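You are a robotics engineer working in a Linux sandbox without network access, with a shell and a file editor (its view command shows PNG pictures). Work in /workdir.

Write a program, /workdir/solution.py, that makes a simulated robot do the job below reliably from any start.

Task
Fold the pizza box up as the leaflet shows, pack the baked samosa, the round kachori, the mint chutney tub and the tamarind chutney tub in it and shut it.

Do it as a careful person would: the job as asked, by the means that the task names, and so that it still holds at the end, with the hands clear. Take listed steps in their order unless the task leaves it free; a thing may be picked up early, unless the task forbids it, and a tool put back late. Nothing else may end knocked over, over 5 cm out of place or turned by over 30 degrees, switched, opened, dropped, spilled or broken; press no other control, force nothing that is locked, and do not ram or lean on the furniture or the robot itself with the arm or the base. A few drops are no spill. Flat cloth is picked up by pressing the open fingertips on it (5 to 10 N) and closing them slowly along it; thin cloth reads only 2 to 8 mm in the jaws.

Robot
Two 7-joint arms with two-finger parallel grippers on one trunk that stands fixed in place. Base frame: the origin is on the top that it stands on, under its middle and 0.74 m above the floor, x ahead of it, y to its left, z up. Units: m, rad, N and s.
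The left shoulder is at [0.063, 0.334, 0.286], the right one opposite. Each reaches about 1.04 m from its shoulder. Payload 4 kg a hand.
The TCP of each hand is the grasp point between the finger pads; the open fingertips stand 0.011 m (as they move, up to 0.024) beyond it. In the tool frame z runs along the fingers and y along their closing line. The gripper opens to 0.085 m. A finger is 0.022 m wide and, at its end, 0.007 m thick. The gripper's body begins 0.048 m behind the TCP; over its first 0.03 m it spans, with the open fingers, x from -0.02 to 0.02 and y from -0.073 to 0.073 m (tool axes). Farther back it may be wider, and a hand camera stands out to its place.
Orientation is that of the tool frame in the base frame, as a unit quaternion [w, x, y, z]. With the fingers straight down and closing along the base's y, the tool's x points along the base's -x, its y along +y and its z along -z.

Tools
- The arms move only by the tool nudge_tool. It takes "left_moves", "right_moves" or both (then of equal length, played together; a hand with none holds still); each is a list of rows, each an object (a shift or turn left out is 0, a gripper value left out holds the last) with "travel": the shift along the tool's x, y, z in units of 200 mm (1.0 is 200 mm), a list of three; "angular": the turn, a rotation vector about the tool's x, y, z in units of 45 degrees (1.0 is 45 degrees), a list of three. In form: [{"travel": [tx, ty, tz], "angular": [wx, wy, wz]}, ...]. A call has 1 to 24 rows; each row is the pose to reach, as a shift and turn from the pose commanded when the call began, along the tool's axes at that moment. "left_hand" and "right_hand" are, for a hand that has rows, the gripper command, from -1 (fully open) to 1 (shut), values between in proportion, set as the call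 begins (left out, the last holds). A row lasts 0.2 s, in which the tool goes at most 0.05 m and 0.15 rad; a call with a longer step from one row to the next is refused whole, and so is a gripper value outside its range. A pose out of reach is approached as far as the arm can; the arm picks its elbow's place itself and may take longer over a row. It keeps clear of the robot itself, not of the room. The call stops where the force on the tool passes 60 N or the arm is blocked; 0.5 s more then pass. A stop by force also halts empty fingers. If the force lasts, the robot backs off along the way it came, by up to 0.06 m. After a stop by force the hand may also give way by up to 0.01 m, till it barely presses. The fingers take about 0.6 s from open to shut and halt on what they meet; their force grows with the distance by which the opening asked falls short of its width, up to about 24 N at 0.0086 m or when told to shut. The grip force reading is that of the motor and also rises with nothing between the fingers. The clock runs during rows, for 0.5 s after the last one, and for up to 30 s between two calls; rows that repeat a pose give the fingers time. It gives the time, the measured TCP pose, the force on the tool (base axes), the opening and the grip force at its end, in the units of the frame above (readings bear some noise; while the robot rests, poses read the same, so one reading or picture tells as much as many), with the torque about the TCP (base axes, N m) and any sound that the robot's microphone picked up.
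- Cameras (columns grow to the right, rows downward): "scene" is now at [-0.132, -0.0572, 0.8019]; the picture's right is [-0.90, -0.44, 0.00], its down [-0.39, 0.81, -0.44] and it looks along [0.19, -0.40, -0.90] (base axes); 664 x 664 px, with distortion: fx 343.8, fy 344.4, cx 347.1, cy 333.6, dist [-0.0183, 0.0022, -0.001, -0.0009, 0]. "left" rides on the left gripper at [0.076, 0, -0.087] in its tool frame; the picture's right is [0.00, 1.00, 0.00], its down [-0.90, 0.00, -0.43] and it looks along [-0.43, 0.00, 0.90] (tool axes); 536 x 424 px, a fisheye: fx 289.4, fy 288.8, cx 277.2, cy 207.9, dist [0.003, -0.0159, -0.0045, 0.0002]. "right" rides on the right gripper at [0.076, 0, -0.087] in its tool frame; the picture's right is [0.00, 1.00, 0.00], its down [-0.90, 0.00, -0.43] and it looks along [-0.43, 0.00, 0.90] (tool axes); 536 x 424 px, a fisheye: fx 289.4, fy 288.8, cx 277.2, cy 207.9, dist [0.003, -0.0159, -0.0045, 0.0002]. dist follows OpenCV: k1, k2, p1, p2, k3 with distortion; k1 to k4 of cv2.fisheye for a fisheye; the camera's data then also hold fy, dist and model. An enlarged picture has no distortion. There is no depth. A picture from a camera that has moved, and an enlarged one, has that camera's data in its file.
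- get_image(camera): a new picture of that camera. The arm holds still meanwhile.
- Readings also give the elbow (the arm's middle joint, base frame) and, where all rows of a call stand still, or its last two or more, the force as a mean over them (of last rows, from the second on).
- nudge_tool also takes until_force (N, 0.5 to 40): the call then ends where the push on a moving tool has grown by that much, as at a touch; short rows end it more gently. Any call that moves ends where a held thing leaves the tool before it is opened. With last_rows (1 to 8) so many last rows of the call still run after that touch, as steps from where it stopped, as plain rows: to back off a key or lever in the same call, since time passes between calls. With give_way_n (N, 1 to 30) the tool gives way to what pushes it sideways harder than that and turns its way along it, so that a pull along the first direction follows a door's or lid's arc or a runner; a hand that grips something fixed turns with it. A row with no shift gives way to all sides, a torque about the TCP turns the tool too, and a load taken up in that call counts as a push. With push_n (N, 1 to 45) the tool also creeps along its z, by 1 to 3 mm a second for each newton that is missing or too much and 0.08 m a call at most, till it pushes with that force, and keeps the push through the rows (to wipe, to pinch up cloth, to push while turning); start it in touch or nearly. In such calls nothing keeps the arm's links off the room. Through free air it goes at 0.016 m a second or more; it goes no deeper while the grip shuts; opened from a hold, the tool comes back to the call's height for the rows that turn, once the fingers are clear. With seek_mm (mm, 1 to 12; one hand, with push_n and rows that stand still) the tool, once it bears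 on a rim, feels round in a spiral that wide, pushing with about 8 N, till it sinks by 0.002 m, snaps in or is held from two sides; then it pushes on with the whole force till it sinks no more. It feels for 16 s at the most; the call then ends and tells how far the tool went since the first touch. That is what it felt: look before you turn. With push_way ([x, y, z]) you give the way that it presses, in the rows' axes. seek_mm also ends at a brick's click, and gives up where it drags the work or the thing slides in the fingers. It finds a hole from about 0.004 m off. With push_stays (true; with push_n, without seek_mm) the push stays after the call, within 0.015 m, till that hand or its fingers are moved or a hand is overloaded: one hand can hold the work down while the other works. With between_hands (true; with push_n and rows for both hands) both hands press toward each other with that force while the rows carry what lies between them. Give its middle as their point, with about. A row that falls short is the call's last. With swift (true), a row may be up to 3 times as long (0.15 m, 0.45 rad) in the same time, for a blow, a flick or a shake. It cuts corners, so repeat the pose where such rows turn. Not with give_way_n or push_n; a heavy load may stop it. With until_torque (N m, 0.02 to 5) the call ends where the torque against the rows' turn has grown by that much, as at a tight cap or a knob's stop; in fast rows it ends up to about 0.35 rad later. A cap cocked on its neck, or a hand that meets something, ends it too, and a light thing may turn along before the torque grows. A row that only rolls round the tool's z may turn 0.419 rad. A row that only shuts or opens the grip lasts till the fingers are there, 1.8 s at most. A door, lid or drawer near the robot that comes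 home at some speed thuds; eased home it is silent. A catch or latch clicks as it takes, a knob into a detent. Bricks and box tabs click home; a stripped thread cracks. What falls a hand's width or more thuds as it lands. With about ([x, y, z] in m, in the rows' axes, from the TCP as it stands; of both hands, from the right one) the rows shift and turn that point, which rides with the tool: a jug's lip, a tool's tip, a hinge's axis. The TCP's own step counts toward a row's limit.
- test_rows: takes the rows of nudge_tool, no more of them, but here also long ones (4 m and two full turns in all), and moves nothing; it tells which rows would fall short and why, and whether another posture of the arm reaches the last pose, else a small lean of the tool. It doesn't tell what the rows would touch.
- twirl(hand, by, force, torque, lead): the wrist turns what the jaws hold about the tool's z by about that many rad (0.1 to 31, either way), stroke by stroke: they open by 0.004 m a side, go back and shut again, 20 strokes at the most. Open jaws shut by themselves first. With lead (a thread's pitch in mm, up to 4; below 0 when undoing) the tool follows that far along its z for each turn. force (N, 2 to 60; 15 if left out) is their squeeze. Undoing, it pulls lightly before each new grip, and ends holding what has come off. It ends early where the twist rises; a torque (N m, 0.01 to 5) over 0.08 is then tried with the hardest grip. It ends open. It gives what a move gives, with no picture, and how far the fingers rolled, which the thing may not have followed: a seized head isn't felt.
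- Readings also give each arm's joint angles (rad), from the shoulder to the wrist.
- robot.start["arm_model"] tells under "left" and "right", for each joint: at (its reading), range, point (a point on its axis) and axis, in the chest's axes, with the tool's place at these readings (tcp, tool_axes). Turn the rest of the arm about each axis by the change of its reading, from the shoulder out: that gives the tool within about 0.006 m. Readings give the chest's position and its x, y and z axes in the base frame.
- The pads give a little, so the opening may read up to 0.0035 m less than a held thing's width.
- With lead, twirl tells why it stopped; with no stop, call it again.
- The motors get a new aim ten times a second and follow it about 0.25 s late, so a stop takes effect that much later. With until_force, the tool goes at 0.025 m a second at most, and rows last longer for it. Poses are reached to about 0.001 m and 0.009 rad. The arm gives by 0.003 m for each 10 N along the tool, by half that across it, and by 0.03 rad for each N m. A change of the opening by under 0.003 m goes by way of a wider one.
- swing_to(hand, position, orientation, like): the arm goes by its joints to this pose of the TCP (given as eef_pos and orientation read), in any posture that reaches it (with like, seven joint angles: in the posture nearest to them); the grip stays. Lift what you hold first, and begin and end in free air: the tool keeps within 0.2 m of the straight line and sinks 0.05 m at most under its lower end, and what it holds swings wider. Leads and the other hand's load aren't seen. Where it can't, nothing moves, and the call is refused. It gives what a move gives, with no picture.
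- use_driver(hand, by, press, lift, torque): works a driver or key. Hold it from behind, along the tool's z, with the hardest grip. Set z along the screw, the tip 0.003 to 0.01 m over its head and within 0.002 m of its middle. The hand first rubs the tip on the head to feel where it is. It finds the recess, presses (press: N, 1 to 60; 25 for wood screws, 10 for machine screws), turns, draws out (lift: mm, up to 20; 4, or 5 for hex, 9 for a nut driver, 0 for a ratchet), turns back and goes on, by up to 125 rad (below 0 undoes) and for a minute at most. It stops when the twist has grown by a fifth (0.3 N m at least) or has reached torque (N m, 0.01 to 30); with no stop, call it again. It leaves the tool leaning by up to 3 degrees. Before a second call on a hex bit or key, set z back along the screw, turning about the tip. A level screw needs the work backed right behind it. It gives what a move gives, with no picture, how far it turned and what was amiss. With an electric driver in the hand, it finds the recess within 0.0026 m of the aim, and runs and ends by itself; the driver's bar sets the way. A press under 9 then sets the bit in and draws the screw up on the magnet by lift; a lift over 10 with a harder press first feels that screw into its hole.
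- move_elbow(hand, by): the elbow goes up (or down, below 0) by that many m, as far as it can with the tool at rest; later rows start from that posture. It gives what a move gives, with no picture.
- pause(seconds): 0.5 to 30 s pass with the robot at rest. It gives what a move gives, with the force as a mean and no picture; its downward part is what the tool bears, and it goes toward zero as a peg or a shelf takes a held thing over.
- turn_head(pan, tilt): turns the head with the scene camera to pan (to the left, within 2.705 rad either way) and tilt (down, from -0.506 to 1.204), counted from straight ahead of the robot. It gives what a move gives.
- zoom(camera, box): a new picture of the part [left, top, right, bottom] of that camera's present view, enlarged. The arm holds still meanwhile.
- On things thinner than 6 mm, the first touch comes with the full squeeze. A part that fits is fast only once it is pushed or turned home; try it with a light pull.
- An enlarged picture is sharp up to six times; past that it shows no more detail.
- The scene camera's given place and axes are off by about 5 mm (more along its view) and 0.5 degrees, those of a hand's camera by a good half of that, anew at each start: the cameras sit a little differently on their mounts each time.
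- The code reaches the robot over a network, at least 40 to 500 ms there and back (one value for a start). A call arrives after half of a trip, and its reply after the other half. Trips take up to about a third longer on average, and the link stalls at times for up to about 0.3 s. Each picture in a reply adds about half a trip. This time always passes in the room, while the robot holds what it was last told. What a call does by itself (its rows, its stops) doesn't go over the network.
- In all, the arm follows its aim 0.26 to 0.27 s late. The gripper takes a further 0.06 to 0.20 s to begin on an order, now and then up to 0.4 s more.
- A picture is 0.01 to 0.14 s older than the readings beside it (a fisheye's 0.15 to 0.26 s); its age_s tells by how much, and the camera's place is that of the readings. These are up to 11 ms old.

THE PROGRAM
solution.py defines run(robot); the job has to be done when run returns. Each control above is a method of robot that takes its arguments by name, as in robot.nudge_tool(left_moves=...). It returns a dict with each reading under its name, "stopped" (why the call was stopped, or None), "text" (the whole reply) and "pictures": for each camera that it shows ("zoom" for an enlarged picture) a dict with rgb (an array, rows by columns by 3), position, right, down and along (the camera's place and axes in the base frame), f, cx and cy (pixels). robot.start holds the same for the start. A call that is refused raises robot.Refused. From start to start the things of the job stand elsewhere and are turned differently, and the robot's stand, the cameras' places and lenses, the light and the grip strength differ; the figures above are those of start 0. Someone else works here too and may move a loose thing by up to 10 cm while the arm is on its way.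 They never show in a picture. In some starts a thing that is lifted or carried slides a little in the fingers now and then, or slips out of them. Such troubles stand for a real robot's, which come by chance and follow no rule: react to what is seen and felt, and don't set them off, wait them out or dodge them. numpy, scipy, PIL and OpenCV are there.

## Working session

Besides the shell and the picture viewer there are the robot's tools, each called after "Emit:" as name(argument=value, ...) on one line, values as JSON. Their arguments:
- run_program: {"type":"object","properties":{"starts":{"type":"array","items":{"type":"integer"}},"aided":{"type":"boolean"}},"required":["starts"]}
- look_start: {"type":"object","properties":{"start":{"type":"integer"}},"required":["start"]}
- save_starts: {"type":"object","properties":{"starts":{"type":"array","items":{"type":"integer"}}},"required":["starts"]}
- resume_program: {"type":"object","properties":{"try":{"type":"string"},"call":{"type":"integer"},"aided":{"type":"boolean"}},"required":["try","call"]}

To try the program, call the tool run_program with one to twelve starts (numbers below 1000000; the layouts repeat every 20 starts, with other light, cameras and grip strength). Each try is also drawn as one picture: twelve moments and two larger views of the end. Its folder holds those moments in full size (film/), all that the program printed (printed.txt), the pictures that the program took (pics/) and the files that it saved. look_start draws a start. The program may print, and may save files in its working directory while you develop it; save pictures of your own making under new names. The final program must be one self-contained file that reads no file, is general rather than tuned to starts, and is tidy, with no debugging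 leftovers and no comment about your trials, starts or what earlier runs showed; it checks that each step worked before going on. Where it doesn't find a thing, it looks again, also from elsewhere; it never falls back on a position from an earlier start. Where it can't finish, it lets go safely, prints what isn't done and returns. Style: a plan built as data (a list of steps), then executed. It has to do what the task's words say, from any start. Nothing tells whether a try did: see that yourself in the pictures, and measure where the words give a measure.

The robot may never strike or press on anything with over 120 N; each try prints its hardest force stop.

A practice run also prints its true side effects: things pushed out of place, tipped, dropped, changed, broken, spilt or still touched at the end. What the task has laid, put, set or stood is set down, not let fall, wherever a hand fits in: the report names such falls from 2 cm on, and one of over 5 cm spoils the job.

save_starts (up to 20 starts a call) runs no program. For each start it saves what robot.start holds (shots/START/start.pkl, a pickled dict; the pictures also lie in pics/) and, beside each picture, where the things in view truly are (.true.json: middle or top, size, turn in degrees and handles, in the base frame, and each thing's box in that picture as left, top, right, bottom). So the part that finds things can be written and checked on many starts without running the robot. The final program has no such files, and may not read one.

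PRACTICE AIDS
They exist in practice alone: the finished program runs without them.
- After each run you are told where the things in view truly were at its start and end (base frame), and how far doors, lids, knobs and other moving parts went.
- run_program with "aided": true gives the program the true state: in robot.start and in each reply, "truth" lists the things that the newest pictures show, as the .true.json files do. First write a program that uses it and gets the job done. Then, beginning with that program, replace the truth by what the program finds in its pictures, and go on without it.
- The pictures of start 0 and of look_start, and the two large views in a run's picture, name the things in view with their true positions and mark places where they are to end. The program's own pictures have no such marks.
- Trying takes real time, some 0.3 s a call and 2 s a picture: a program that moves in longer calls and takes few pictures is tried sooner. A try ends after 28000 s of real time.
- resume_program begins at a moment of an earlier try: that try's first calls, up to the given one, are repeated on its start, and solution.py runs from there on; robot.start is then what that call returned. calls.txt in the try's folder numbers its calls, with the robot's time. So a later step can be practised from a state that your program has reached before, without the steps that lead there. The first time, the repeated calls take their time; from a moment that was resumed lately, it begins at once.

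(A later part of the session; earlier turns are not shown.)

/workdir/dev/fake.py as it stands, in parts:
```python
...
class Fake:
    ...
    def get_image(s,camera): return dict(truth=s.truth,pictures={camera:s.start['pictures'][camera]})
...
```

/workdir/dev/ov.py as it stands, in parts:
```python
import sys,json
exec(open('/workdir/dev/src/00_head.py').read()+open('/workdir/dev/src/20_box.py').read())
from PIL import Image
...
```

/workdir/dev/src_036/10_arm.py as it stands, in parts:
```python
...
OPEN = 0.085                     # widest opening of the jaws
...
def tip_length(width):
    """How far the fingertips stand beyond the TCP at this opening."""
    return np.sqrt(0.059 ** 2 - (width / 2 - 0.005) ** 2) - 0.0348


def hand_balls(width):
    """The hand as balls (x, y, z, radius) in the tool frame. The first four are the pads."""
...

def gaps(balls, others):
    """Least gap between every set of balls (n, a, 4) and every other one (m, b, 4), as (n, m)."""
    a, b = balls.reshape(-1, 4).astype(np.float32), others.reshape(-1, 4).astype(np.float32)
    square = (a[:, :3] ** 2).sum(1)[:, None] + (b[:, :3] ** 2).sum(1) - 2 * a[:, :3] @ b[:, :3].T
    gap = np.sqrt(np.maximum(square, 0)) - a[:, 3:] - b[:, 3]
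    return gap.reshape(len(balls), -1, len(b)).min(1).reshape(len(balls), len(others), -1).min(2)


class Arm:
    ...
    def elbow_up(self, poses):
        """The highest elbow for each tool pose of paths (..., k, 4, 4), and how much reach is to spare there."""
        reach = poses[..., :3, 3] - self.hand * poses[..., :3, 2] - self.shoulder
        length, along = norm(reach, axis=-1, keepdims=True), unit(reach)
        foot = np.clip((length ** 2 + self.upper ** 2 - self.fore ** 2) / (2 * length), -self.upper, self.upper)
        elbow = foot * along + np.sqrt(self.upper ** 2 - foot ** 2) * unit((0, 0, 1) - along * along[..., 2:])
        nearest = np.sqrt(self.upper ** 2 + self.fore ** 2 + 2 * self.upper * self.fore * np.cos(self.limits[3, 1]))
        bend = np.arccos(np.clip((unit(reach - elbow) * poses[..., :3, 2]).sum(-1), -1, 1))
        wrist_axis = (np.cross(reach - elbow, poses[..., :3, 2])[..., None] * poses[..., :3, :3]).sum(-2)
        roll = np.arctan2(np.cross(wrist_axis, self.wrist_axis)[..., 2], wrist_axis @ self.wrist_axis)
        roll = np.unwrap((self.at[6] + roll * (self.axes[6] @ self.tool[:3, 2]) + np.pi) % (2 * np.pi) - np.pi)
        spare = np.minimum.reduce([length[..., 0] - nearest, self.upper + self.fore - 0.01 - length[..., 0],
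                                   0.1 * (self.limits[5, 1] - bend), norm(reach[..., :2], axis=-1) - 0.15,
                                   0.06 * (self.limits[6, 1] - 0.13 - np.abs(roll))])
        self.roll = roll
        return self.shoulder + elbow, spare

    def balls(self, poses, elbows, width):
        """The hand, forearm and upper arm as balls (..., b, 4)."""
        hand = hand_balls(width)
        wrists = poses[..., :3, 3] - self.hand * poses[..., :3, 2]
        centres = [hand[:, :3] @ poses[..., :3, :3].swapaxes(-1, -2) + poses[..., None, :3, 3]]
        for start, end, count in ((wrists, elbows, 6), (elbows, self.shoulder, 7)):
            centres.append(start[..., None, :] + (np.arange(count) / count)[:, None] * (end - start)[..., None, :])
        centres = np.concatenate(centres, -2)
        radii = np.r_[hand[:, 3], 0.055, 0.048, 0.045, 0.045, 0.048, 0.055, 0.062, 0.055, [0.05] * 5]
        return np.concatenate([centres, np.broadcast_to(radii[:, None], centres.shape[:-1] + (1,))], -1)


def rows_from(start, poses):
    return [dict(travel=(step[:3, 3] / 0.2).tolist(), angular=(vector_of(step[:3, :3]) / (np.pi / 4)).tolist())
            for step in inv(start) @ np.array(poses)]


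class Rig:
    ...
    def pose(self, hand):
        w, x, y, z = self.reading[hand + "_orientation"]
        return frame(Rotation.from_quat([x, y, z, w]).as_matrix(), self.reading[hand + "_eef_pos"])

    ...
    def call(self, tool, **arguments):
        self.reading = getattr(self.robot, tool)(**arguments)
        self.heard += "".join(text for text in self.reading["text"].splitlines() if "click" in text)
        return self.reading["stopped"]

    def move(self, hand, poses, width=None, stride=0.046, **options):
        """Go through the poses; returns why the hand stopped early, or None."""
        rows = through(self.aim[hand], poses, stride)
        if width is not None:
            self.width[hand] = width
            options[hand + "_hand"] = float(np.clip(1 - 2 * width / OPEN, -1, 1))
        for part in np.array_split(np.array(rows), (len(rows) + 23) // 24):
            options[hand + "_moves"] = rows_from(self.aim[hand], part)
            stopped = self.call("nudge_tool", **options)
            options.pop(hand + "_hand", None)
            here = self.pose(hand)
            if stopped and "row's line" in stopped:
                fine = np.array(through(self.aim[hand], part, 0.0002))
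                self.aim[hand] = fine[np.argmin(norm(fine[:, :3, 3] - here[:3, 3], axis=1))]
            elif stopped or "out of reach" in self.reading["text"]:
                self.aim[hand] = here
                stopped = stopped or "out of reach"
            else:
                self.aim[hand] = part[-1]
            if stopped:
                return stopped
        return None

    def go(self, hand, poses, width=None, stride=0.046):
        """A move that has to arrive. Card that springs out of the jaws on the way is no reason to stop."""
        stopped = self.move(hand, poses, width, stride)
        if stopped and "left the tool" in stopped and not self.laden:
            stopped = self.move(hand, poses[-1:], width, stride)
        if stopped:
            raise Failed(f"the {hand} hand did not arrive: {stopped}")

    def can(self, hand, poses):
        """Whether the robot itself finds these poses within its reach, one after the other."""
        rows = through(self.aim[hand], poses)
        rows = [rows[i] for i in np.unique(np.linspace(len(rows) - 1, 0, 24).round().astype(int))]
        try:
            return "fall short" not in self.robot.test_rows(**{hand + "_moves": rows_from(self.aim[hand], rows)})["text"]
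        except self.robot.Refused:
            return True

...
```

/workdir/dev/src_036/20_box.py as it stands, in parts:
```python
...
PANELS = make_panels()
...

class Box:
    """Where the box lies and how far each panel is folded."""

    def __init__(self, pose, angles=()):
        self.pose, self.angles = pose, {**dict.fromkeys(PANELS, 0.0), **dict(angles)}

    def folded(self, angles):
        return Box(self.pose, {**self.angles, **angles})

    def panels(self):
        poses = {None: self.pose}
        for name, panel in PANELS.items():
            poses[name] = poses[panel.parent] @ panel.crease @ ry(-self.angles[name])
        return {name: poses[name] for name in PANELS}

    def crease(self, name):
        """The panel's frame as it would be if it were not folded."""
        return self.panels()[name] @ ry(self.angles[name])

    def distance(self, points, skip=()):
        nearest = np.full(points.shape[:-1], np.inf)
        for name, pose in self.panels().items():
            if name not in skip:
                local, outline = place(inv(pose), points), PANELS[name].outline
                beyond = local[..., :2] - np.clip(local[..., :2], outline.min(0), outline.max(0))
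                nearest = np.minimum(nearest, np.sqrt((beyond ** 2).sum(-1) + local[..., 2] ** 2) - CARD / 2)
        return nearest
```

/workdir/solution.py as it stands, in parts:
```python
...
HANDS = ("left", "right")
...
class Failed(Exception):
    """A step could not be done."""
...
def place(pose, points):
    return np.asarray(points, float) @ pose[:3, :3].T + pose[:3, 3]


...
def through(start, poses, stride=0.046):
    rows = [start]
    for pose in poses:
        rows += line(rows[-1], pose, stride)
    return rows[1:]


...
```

View /workdir/my/a.png

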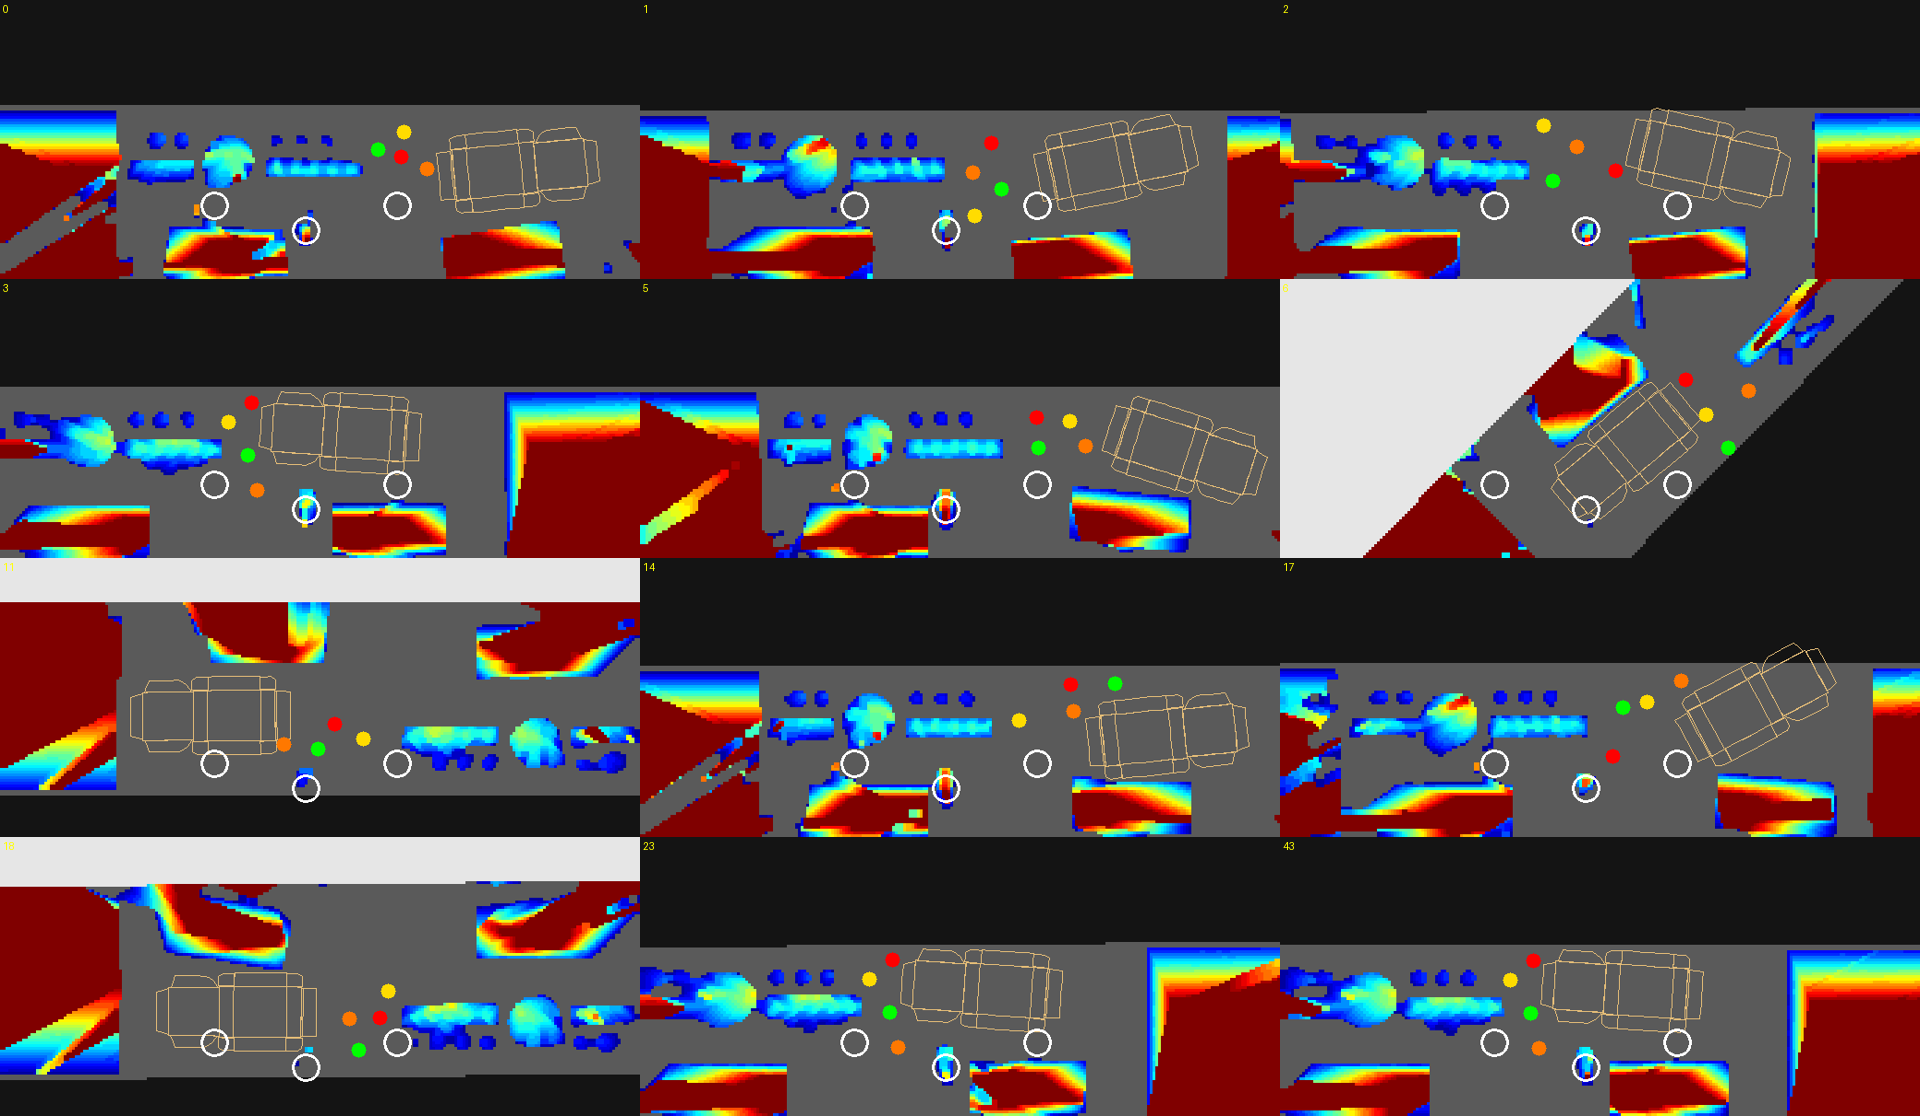

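```bash
cd /workdir; cp -r dev/src dev/src_039; cp solution.py my/solution_e13.py
python3 - <<'EOF'
import re
p='dev/src/10_arm.py';s=open(p).read()
s=s.replace("        self.roll = roll\n","")
s=s.replace("""                                   0.1 * (self.limits[5, 1] - bend), norm(reach[..., :2], axis=-1) - 0.15,
""","""                                   0.1 * (self.limits[5, 1] - bend), 0.1 * (bend - 0.2), norm(reach[..., :2], axis=-1) - 0.15,
""")
s=s.replace('''def gaps(balls, others):''','''def hand_at(poses, width):
    """The middles of the hand's balls at these poses (..., 4, 4), as (..., b, 3)."""
    return hand_balls(width)[:, :3] @ poses[..., :3, :3].swapaxes(-1, -2) + poses[..., None, :3, 3]


def tips(poses):
    return poses[..., :3, 3] + tip_length(0) * poses[..., :3, 2]


def gaps(balls, others):''')
s=s.replace('''        hand = hand_balls(width)
        wrists = poses[..., :3, 3] - self.hand * poses[..., :3, 2]
        centres = [hand[:, :3] @ poses[..., :3, :3].swapaxes(-1, -2) + poses[..., None, :3, 3]]
''','''        wrists = poses[..., :3, 3] - self.hand * poses[..., :3, 2]
        centres = [hand_at(poses, width)]
''').replace("radii = np.r_[hand[:, 3], 0.055","radii = np.r_[hand_balls(width)[:, 3], 0.055")
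i=s.index("    def move(self, hand, poses");
s=s[:i]+'''    def move(self, hand, poses, width=None, stride=0.046, **options):
        """Go through the poses; returns why the hand stopped early, or None."""
        rows = through(self.aim[hand], poses, stride)
        if width is not None:
            self.width[hand] = width
            options[hand + "_hand"] = float(np.clip(1 - 2 * width / OPEN, -1, 1))
        for part in np.array_split(np.array(rows), (len(rows) + 23) // 24):
            options[hand + "_moves"] = rows_from(self.aim[hand], part)
            stopped = self.call("nudge_tool", **options) or ("out of reach" if "out of reach" in self.reading["text"] else None)
            options.pop(hand + "_hand", None)
            if not stopped:
                self.aim[hand] = part[-1]
            elif "row's line" in stopped:
                fine = np.array(through(self.aim[hand], part, 0.0002))
                self.aim[hand] = fine[np.argmin(norm(fine[:, :3, 3] - self.pose(hand)[:3, 3], axis=1))]
                return stopped
            else:
                self.aim = {either: self.pose(either) for either in HANDS}
                return stopped
        return None

    def go(self, hand, poses, width=None, stride=0.046):
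        """A move that has to arrive. Card that springs out of the jaws on the way is no reason to stop."""
        stopped = self.move(hand, poses, width, stride)
        if stopped and "left the tool" in stopped and not self.laden:
            stopped = self.move(hand, poses[-1:], width, stride)
        if stopped:
            raise Failed(f"the {hand} hand did not arrive: {stopped}")

    def touch(self, hand, goal, force):
        """Feel towards the goal; tells whether something was met."""
        stopped = self.move(hand, [goal], stride=0.005, until_force=force)
        if stopped and "as was asked" not in stopped:
            raise Failed(f"the {hand} hand did not arrive: {stopped}")
        return bool(stopped)

    def picture(self, camera):
        return self.robot.get_image(camera=camera)["pictures"][camera]
'''
open(p,'w').write(s)

p='dev/src/20_box.py';s=open(p).read()
s=s.replace('''class Box:
''','''def spread_over(outline, spacing):
    (x0, y0), (x1, y1) = outline.min(0), outline.max(0)
    return np.array([(x, y, 0) for x in np.linspace(x0, x1, int((x1 - x0) / spacing) + 2)
                     for y in np.linspace(y0, y1, int((y1 - y0) / spacing) + 2)])


BULK = [spread_over(panel.outline, 0.04) for panel in PANELS.values()]


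class Box:
''')
s=s.replace('''    def panels(self):''','''    def moved(self, motion):
        return Box(motion @ self.pose, self.angles)

    def panels(self):''')
s=s.replace('''    def distance(self, points, skip=()):''','''    def points(self):
        return np.concatenate([place(pose, bulk) for pose, bulk in zip(self.panels().values(), BULK)])

    def distance(self, points, skip=()):''')
open(p,'w').write(s)
EOF
grep -n "row's line\|as was asked" -r runs/0*/log.txt runs/0*/printed.txt | cut -c1-420 | head -8; grep -rhn "stopped\|Stopped" runs/0*/printed.txt | cut -c1-300 | head; grep -rh "^       " runs/03*/log.txt | sed 's/[0-9.-]\+/N/g' | cut -c1-260 | sort | uniq -c | sort -rn | head -20
```

```text
runs/003_start0/printed.txt:26:touch t 7.5 p [-0.     -0.0003  0.0138] err [0. 0. 0.] [-0. -0.  0.] F [ 0.2 -0.2  0.8] w 0.0853 g 0.7 stopped in row 9 (right hand): the force on the tool changed by as much as was asked; the commanded pose now lies on the row's line, as far along as the tool got
runs/003_start0/printed.txt:32:touch t 14.4 p [0.0004 0.0008 0.0191] err [0. 0. 0.] [-0. -0.  0.] F [ 0.2 -0.2  0.8] w 0.0707 g 0.0 stopped in row 7 (right hand): the force on the tool changed by as much as was asked; the commanded pose now lies on the row's line, as far along as the tool got
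runs/003_start0/printed.txt:38:touch t 20.5 p [ 0.0004 -0.0003  0.023 ] err [0. 0. 0.] [0. 0. 0.] F [ 0.6 -0.5  0.6] w 0.0552 g 0.0 stopped in row 6 (right hand): the force on the tool changed by as much as was asked; the commanded pose now lies on the row's line, as far along as the tool got
runs/003_start0/printed.txt:44:touch t 26.2 p [-0.0002  0.001   0.0255] err [0. 0. 0.] [0. 0. 0.] F [-0.8  0.2  0.3] w 0.0402 g 0.0 stopped in row 5 (right hand): the force on the tool changed by as much as was asked; the commanded pose now lies on the row's line, as far along as the tool got
runs/003_start0/printed.txt:50:touch t 32.0 p [-0.0002 -0.0008  0.027 ] err [0. 0. 0.] [0. 0. 0.] F [-0.9  0.5  0.3] w 0.0204 g 0.0 stopped in row 4 (right hand): the force on the tool changed by as much as was asked; the commanded pose now lies on the row's line, as far along as the tool got
runs/003_start0/printed.txt:56:touch t 37.7 p [ 0.0004 -0.0004  0.027 ] err [0. 0. 0.] [-0.  0.  0.] F [-0.1  0.3  0.9] w 0.0 g 13.8 stopped in row 4 (right hand): the force on the tool changed by as much as was asked; the commanded pose now lies on the row's line, as far along as the tool got
runs/008_start7/printed.txt:2:hold t 6.3 p [ 0.0003 -0.0555  0.0276] err [0. 0. 0.] [ 0.  0. -0.] F [ 0.4 -0.3  0.9] w 0.0 g 14.1 stopped in row 5 (left hand): the force on the tool changed by as much as was asked; the commanded pose now lies on the row's line, as far along as the tool got
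21:head pan, tilt: [-1.115, 1.115] [] 2.527996063232422 dict_keys(['stopped', 'text', 'time_s', 'left_eef_pos', 'left_orientation', 'left_ft_force', 'left_moment', 'left_grip_width', 'left_finger_force', 'left_joint angles', 'left_elbow', 'right_eef_pos', 'right_orientation', 'right_ft_force', 'righ
23:taken 1.8417901992797852 dict_keys(['stopped', 'text', 'taken', 'truth', 'pictures'])
26:touch t 7.5 p [-0.     -0.0003  0.0138] err [0. 0. 0.] [-0. -0.  0.] F [ 0.2 -0.2  0.8] w 0.0853 g 0.7 stopped in row 9 (right hand): the force on the tool changed by as much as was asked; the commanded pose now lies on the row's line, as far along as the tool got
32:touch t 14.4 p [0.0004 0.0008 0.0191] err [0. 0. 0.] [-0. -0.  0.] F [ 0.2 -0.2  0.8] w 0.0707 g 0.0 stopped in row 7 (right hand): the force on the tool changed by as much as was asked; the commanded pose now lies on the row's line, as far along as the tool got
38:touch t 20.5 p [ 0.0004 -0.0003  0.023 ] err [0. 0. 0.] [0. 0. 0.] F [ 0.6 -0.5  0.6] w 0.0552 g 0.0 stopped in row 6 (right hand): the force on the tool changed by as much as was asked; the commanded pose now lies on the row's line, as far along as the tool got
44:touch t 26.2 p [-0.0002  0.001   0.0255] err [0. 0. 0.] [0. 0. 0.] F [-0.8  0.2  0.3] w 0.0402 g 0.0 stopped in row 5 (right hand): the force on the tool changed by as much as was asked; the commanded pose now lies on the row's line, as far along as the tool got
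50:touch t 32.0 p [-0.0002 -0.0008  0.027 ] err [0. 0. 0.] [0. 0. 0.] F [-0.9  0.5  0.3] w 0.0204 g 0.0 stopped in row 4 (right hand): the force on the tool changed by as much as was asked; the commanded pose now lies on the row's line, as far along as the tool got
56:touch t 37.7 p [ 0.0004 -0.0004  0.027 ] err [0. 0. 0.] [-0.  0.  0.] F [-0.1  0.3  0.9] w 0.0 g 13.8 stopped in row 4 (right hand): the force on the tool changed by as much as was asked; the commanded pose now lies on the row's line, as far along as the tool got
82:{'stopped': None, 'text': "right hand would fall short: row 2, 3 (row 2: the arm would meet the robot's body; short by 0.088 m and 0.0 rad; no clear posture reaches the last pose from here)", 'right hand would fall short': "row 2, 3 (row 2: the arm would meet the robot's body; short by 0.088 m an
7:th 15 phi 7.9 w 0.0626 t 7.5 p [ 0.0105 -0.0011  0.0243] err [0. 0. 0.] [-0.  0. -0.] F [ 0.5 -0.7  2.1] w 0.0632 g 0.1 stopped in row 2 (right hand): the held thing left the tool; the commanded pose is now the measured one
     20        right joints allow a turn about the tool's z of: [N, N]
     15        left joints allow a turn about the tool's z of: [N, N]
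      6        stops so far: N, the hardest at N N
      2        stops so far: N, the hardest at N N / stopped in row N (right hand): the force on the tool passed its limit at N N (the readings are from after the stop); the commanded pose is now the measured one
      2        stops so far: N, the hardest at N N / stopped in row N (left hand): the force on the tool passed its limit at N N (the readings are from after the stop); the commanded pose is now the measured one
      2        right hand out of reach, approached as far as the arm can: row N (row N: the arm would meet the other arm; short by N m and N rad)
      2        right hand out of reach, approached as far as the arm can: row N
      1        right hand out of reach, approached as far as the arm can: row N (row N: joint N, N at its end (N is at the shoulder); short by N m and N rad)
      1        left hand out of reach, approached as far as the arm can: row N (row N: the arm would meet the other arm; short by N m and N rad)
      1        heard: click, click
```

```bash
cd /workdir; sed -n 120,215p dev/src/10_arm.py; grep -rh -B2 -A2 "out of reach" runs/03*/log.txt | cut -c1-330 | head -40
```

```text
class Rig:
    """The robot behind poses in the base frame. It keeps track of where each hand was told to be."""

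    def __init__(self, robot):
        self.robot, self.reading = robot, robot.start
        chest = frame(np.array(robot.start["chest axes"]).T, robot.start["chest position"])
        self.arms = {hand: Arm(robot.start["arm_model"][hand], chest) for hand in HANDS}
        self.aim = {hand: self.pose(hand) for hand in HANDS}
        self.width = {hand: OPEN for hand in HANDS}
        self.heard, self.laden = "", False

    def pose(self, hand):
        w, x, y, z = self.reading[hand + "_orientation"]
        return frame(Rotation.from_quat([x, y, z, w]).as_matrix(), self.reading[hand + "_eef_pos"])

    def force(self, hand):
        return np.array(self.reading[hand + "_ft_force"])

    def opening(self, hand):
        return self.reading[hand + "_grip_width"]

    def joints(self, hand):
        return np.array(self.reading[hand + "_joint angles"])

    def balls(self, hand):
        elbow = self.arms[hand].forward(self.joints(hand)[None])[1][0, 3]
        return self.arms[hand].balls(self.pose(hand), elbow, self.width[hand])

    def call(self, tool, **arguments):
        self.reading = getattr(self.robot, tool)(**arguments)
        self.heard += "".join(text for text in self.reading["text"].splitlines() if "click" in text)
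        return self.reading["stopped"]

    def move(self, hand, poses, width=None, stride=0.046, **options):
        """Go through the poses; returns why the hand stopped early, or None."""
        rows = through(self.aim[hand], poses, stride)
        if width is not None:
            self.width[hand] = width
            options[hand + "_hand"] = float(np.clip(1 - 2 * width / OPEN, -1, 1))
        for part in np.array_split(np.array(rows), (len(rows) + 23) // 24):
            options[hand + "_moves"] = rows_from(self.aim[hand], part)
            stopped = self.call("nudge_tool", **options) or ("out of reach" if "out of reach" in self.reading["text"] else None)
            options.pop(hand + "_hand", None)
            if not stopped:
                self.aim[hand] = part[-1]
            elif "row's line" in stopped:
                fine = np.array(through(self.aim[hand], part, 0.0002))
                self.aim[hand] = fine[np.argmin(norm(fine[:, :3, 3] - self.pose(hand)[:3, 3], axis=1))]
                return stopped
            else:
                self.aim = {either: self.pose(either) for either in HANDS}
                return stopped
        return None

    def go(self, hand, poses, width=None, stride=0.046):
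        """A move that has to arrive. Card that springs out of the jaws on the way is no reason to stop."""
        stopped = self.move(hand, poses, width, stride)
        if stopped and "left the tool" in stopped and not self.laden:
            stopped = self.move(hand, poses[-1:], width, stride)
        if stopped:
            raise Failed(f"the {hand} hand did not arrive: {stopped}")

    def touch(self, hand, goal, force):
        """Feel towards the goal; tells whether something was met."""
        stopped = self.move(hand, [goal], stride=0.005, until_force=force)
        if stopped and "as was asked" not in stopped:
            raise Failed(f"the {hand} hand did not arrive: {stopped}")
        return bool(stopped)

    def picture(self, camera):
        return self.robot.get_image(camera=camera)["pictures"][camera]
       right joints allow a turn about the tool's z of: [0.175, -6.283]
128.8 rt1.9 move_ r n0  tip [-4.6 17.3 86.2] F [-0.1 -0.6  0.5] O [0.4 0.7 0.9] w 0.0002 q [-0.11  0.84  0.59  2.26 -1.11  1.4  -3.05] 
       right hand out of reach, approached as far as the arm can: row 1
134.5 rt8.5 nudge r n19  tip [  30.8 -294.4  309.5] F [-0.2 -0.1 -0.1] O [ 0.2 -0.6 -0.4] w 0.0002 q [ 0.06  0.18  0.73  1.61 -0.08  1.37 -2.47] 
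       right joints allow a turn about the tool's z of: [1.571, -5.585]
--
127.1 rt2.4 nudge r n3  tip [ -1.7  17.3 111.7] F [0.1 0.9 0. ] O [0.  0.7 0.1] w 0.0002 q [ 0.19  0.98  1.08  2.26 -1.11  1.79 -2.94] 
128.4 rt2.2 nudge r n15  tip [  2.5  12.5 114.2] F [ 0.   0.  -0.2] O [-0.6  0.2 -0.1] w 0.0002 q [ 0.34  1.17  1.4   2.26 -1.11  2.05 -3.06] 
       right hand out of reach, approached as far as the arm can: row 3 (row 3: joint 6, 7 at its end (1 is at the shoulder); short by 0.005 m and 0.105 rad)
--
129.7 rt4.2 nudge l n3  tip [-53.3 191.1 175.2] F [-0.4  0.2  0.3] O [ 0.3 -0.2  0.2] w 0.0001 q [ 1.01  0.44  0.01  1.66 -0.    1.05  0.56] 
131.3 rt2.5 move_ r n0  tip [-2.3 16.8 91.5] F [ 0.1 -1.2  0.1] O [0.6 0.4 0.2] w 0.0002 q [-0.06  0.85  0.67  2.26 -1.11  1.46 -3.04] 
       right hand out of reach, approached as far as the arm can: row 1
136.2 rt6.9 nudge r n15  tip [ 34.5 -18.5 189.6] F [0.1 0.8 0.9] O [-0.4  0.   0.4] w 0.0002 q [ 0.25  0.27  0.62  2.07 -0.66  1.15 -2.39] 
139.8 rt6.7 nudge r n15  tip [ 70.2 -57.  294.5] F [ 0.3 -0.2  0.9] O [ 0.2 -0.5 -0.4] w 0.0002 q [ 0.42  0.13  0.4   1.69 -0.06  1.33 -1.57] 
--
152.7 rt2.7 nudge l n6  tip [-1.4 -2.6 83.2] F [ 0.5 -0.4  0.4] O [ 0.3 -0.5 -0.7] w 0.0002 q [ 0.82  0.96 -0.21  1.13 -0.33  1.13  1.83] 
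154.8 rt2.9 nudge r n23  tip [ -0.4  55.8 305.7] F [ 0.4 -0.4 -0.3] O [-0.7  0.4  0.6] w 0.0 q [-0.12 -0.03 -0.64  1.81 -0.02  1.36 -0.55] 
       right hand out of reach, approached as far as the arm can: row 1 (row 1: the arm would meet the other arm; short by 0.013 m and 0.105 rad)
--
194.3 rt6.0 nudge l n15  tip [ 63.7 119.7  89.8] F [-1.1 -0.8 -1. ] O [ 1.  -2.8 38.4] w 0.0002 q [ 0.89  0.65  0.33  1.83 -1.16  0.67 -0.76] 
201.9 rt10.0 nudge l n8  tip [ 59.6  65.  278.3] F [ 0.1 -0.1  0.1] O [ 1.4 -3.  39.6] w 0.0002 q [ 1.18  0.74  0.6   0.86 -0.44  1.58 -1.33] 
       left hand out of reach, approached as far as the arm can: row 8 (row 8: the arm would meet the other arm; short by 0.03 m and 0.105 rad)
204.0 rt5.3 nudge r n5  tip [ -0.2 -70.6  33.5] F [-0.2 -0.2 -0.5] O [-0.9  0.5  1. ] w 0.0 q [ 0.55  0.51  0.25  2.31  0.3   0.43 -2.17] 
       right hand out of reach, approached as far as the arm can: row 4 (row 4: the arm would meet the other arm; short by 0.016 m and 0.0 rad)
```

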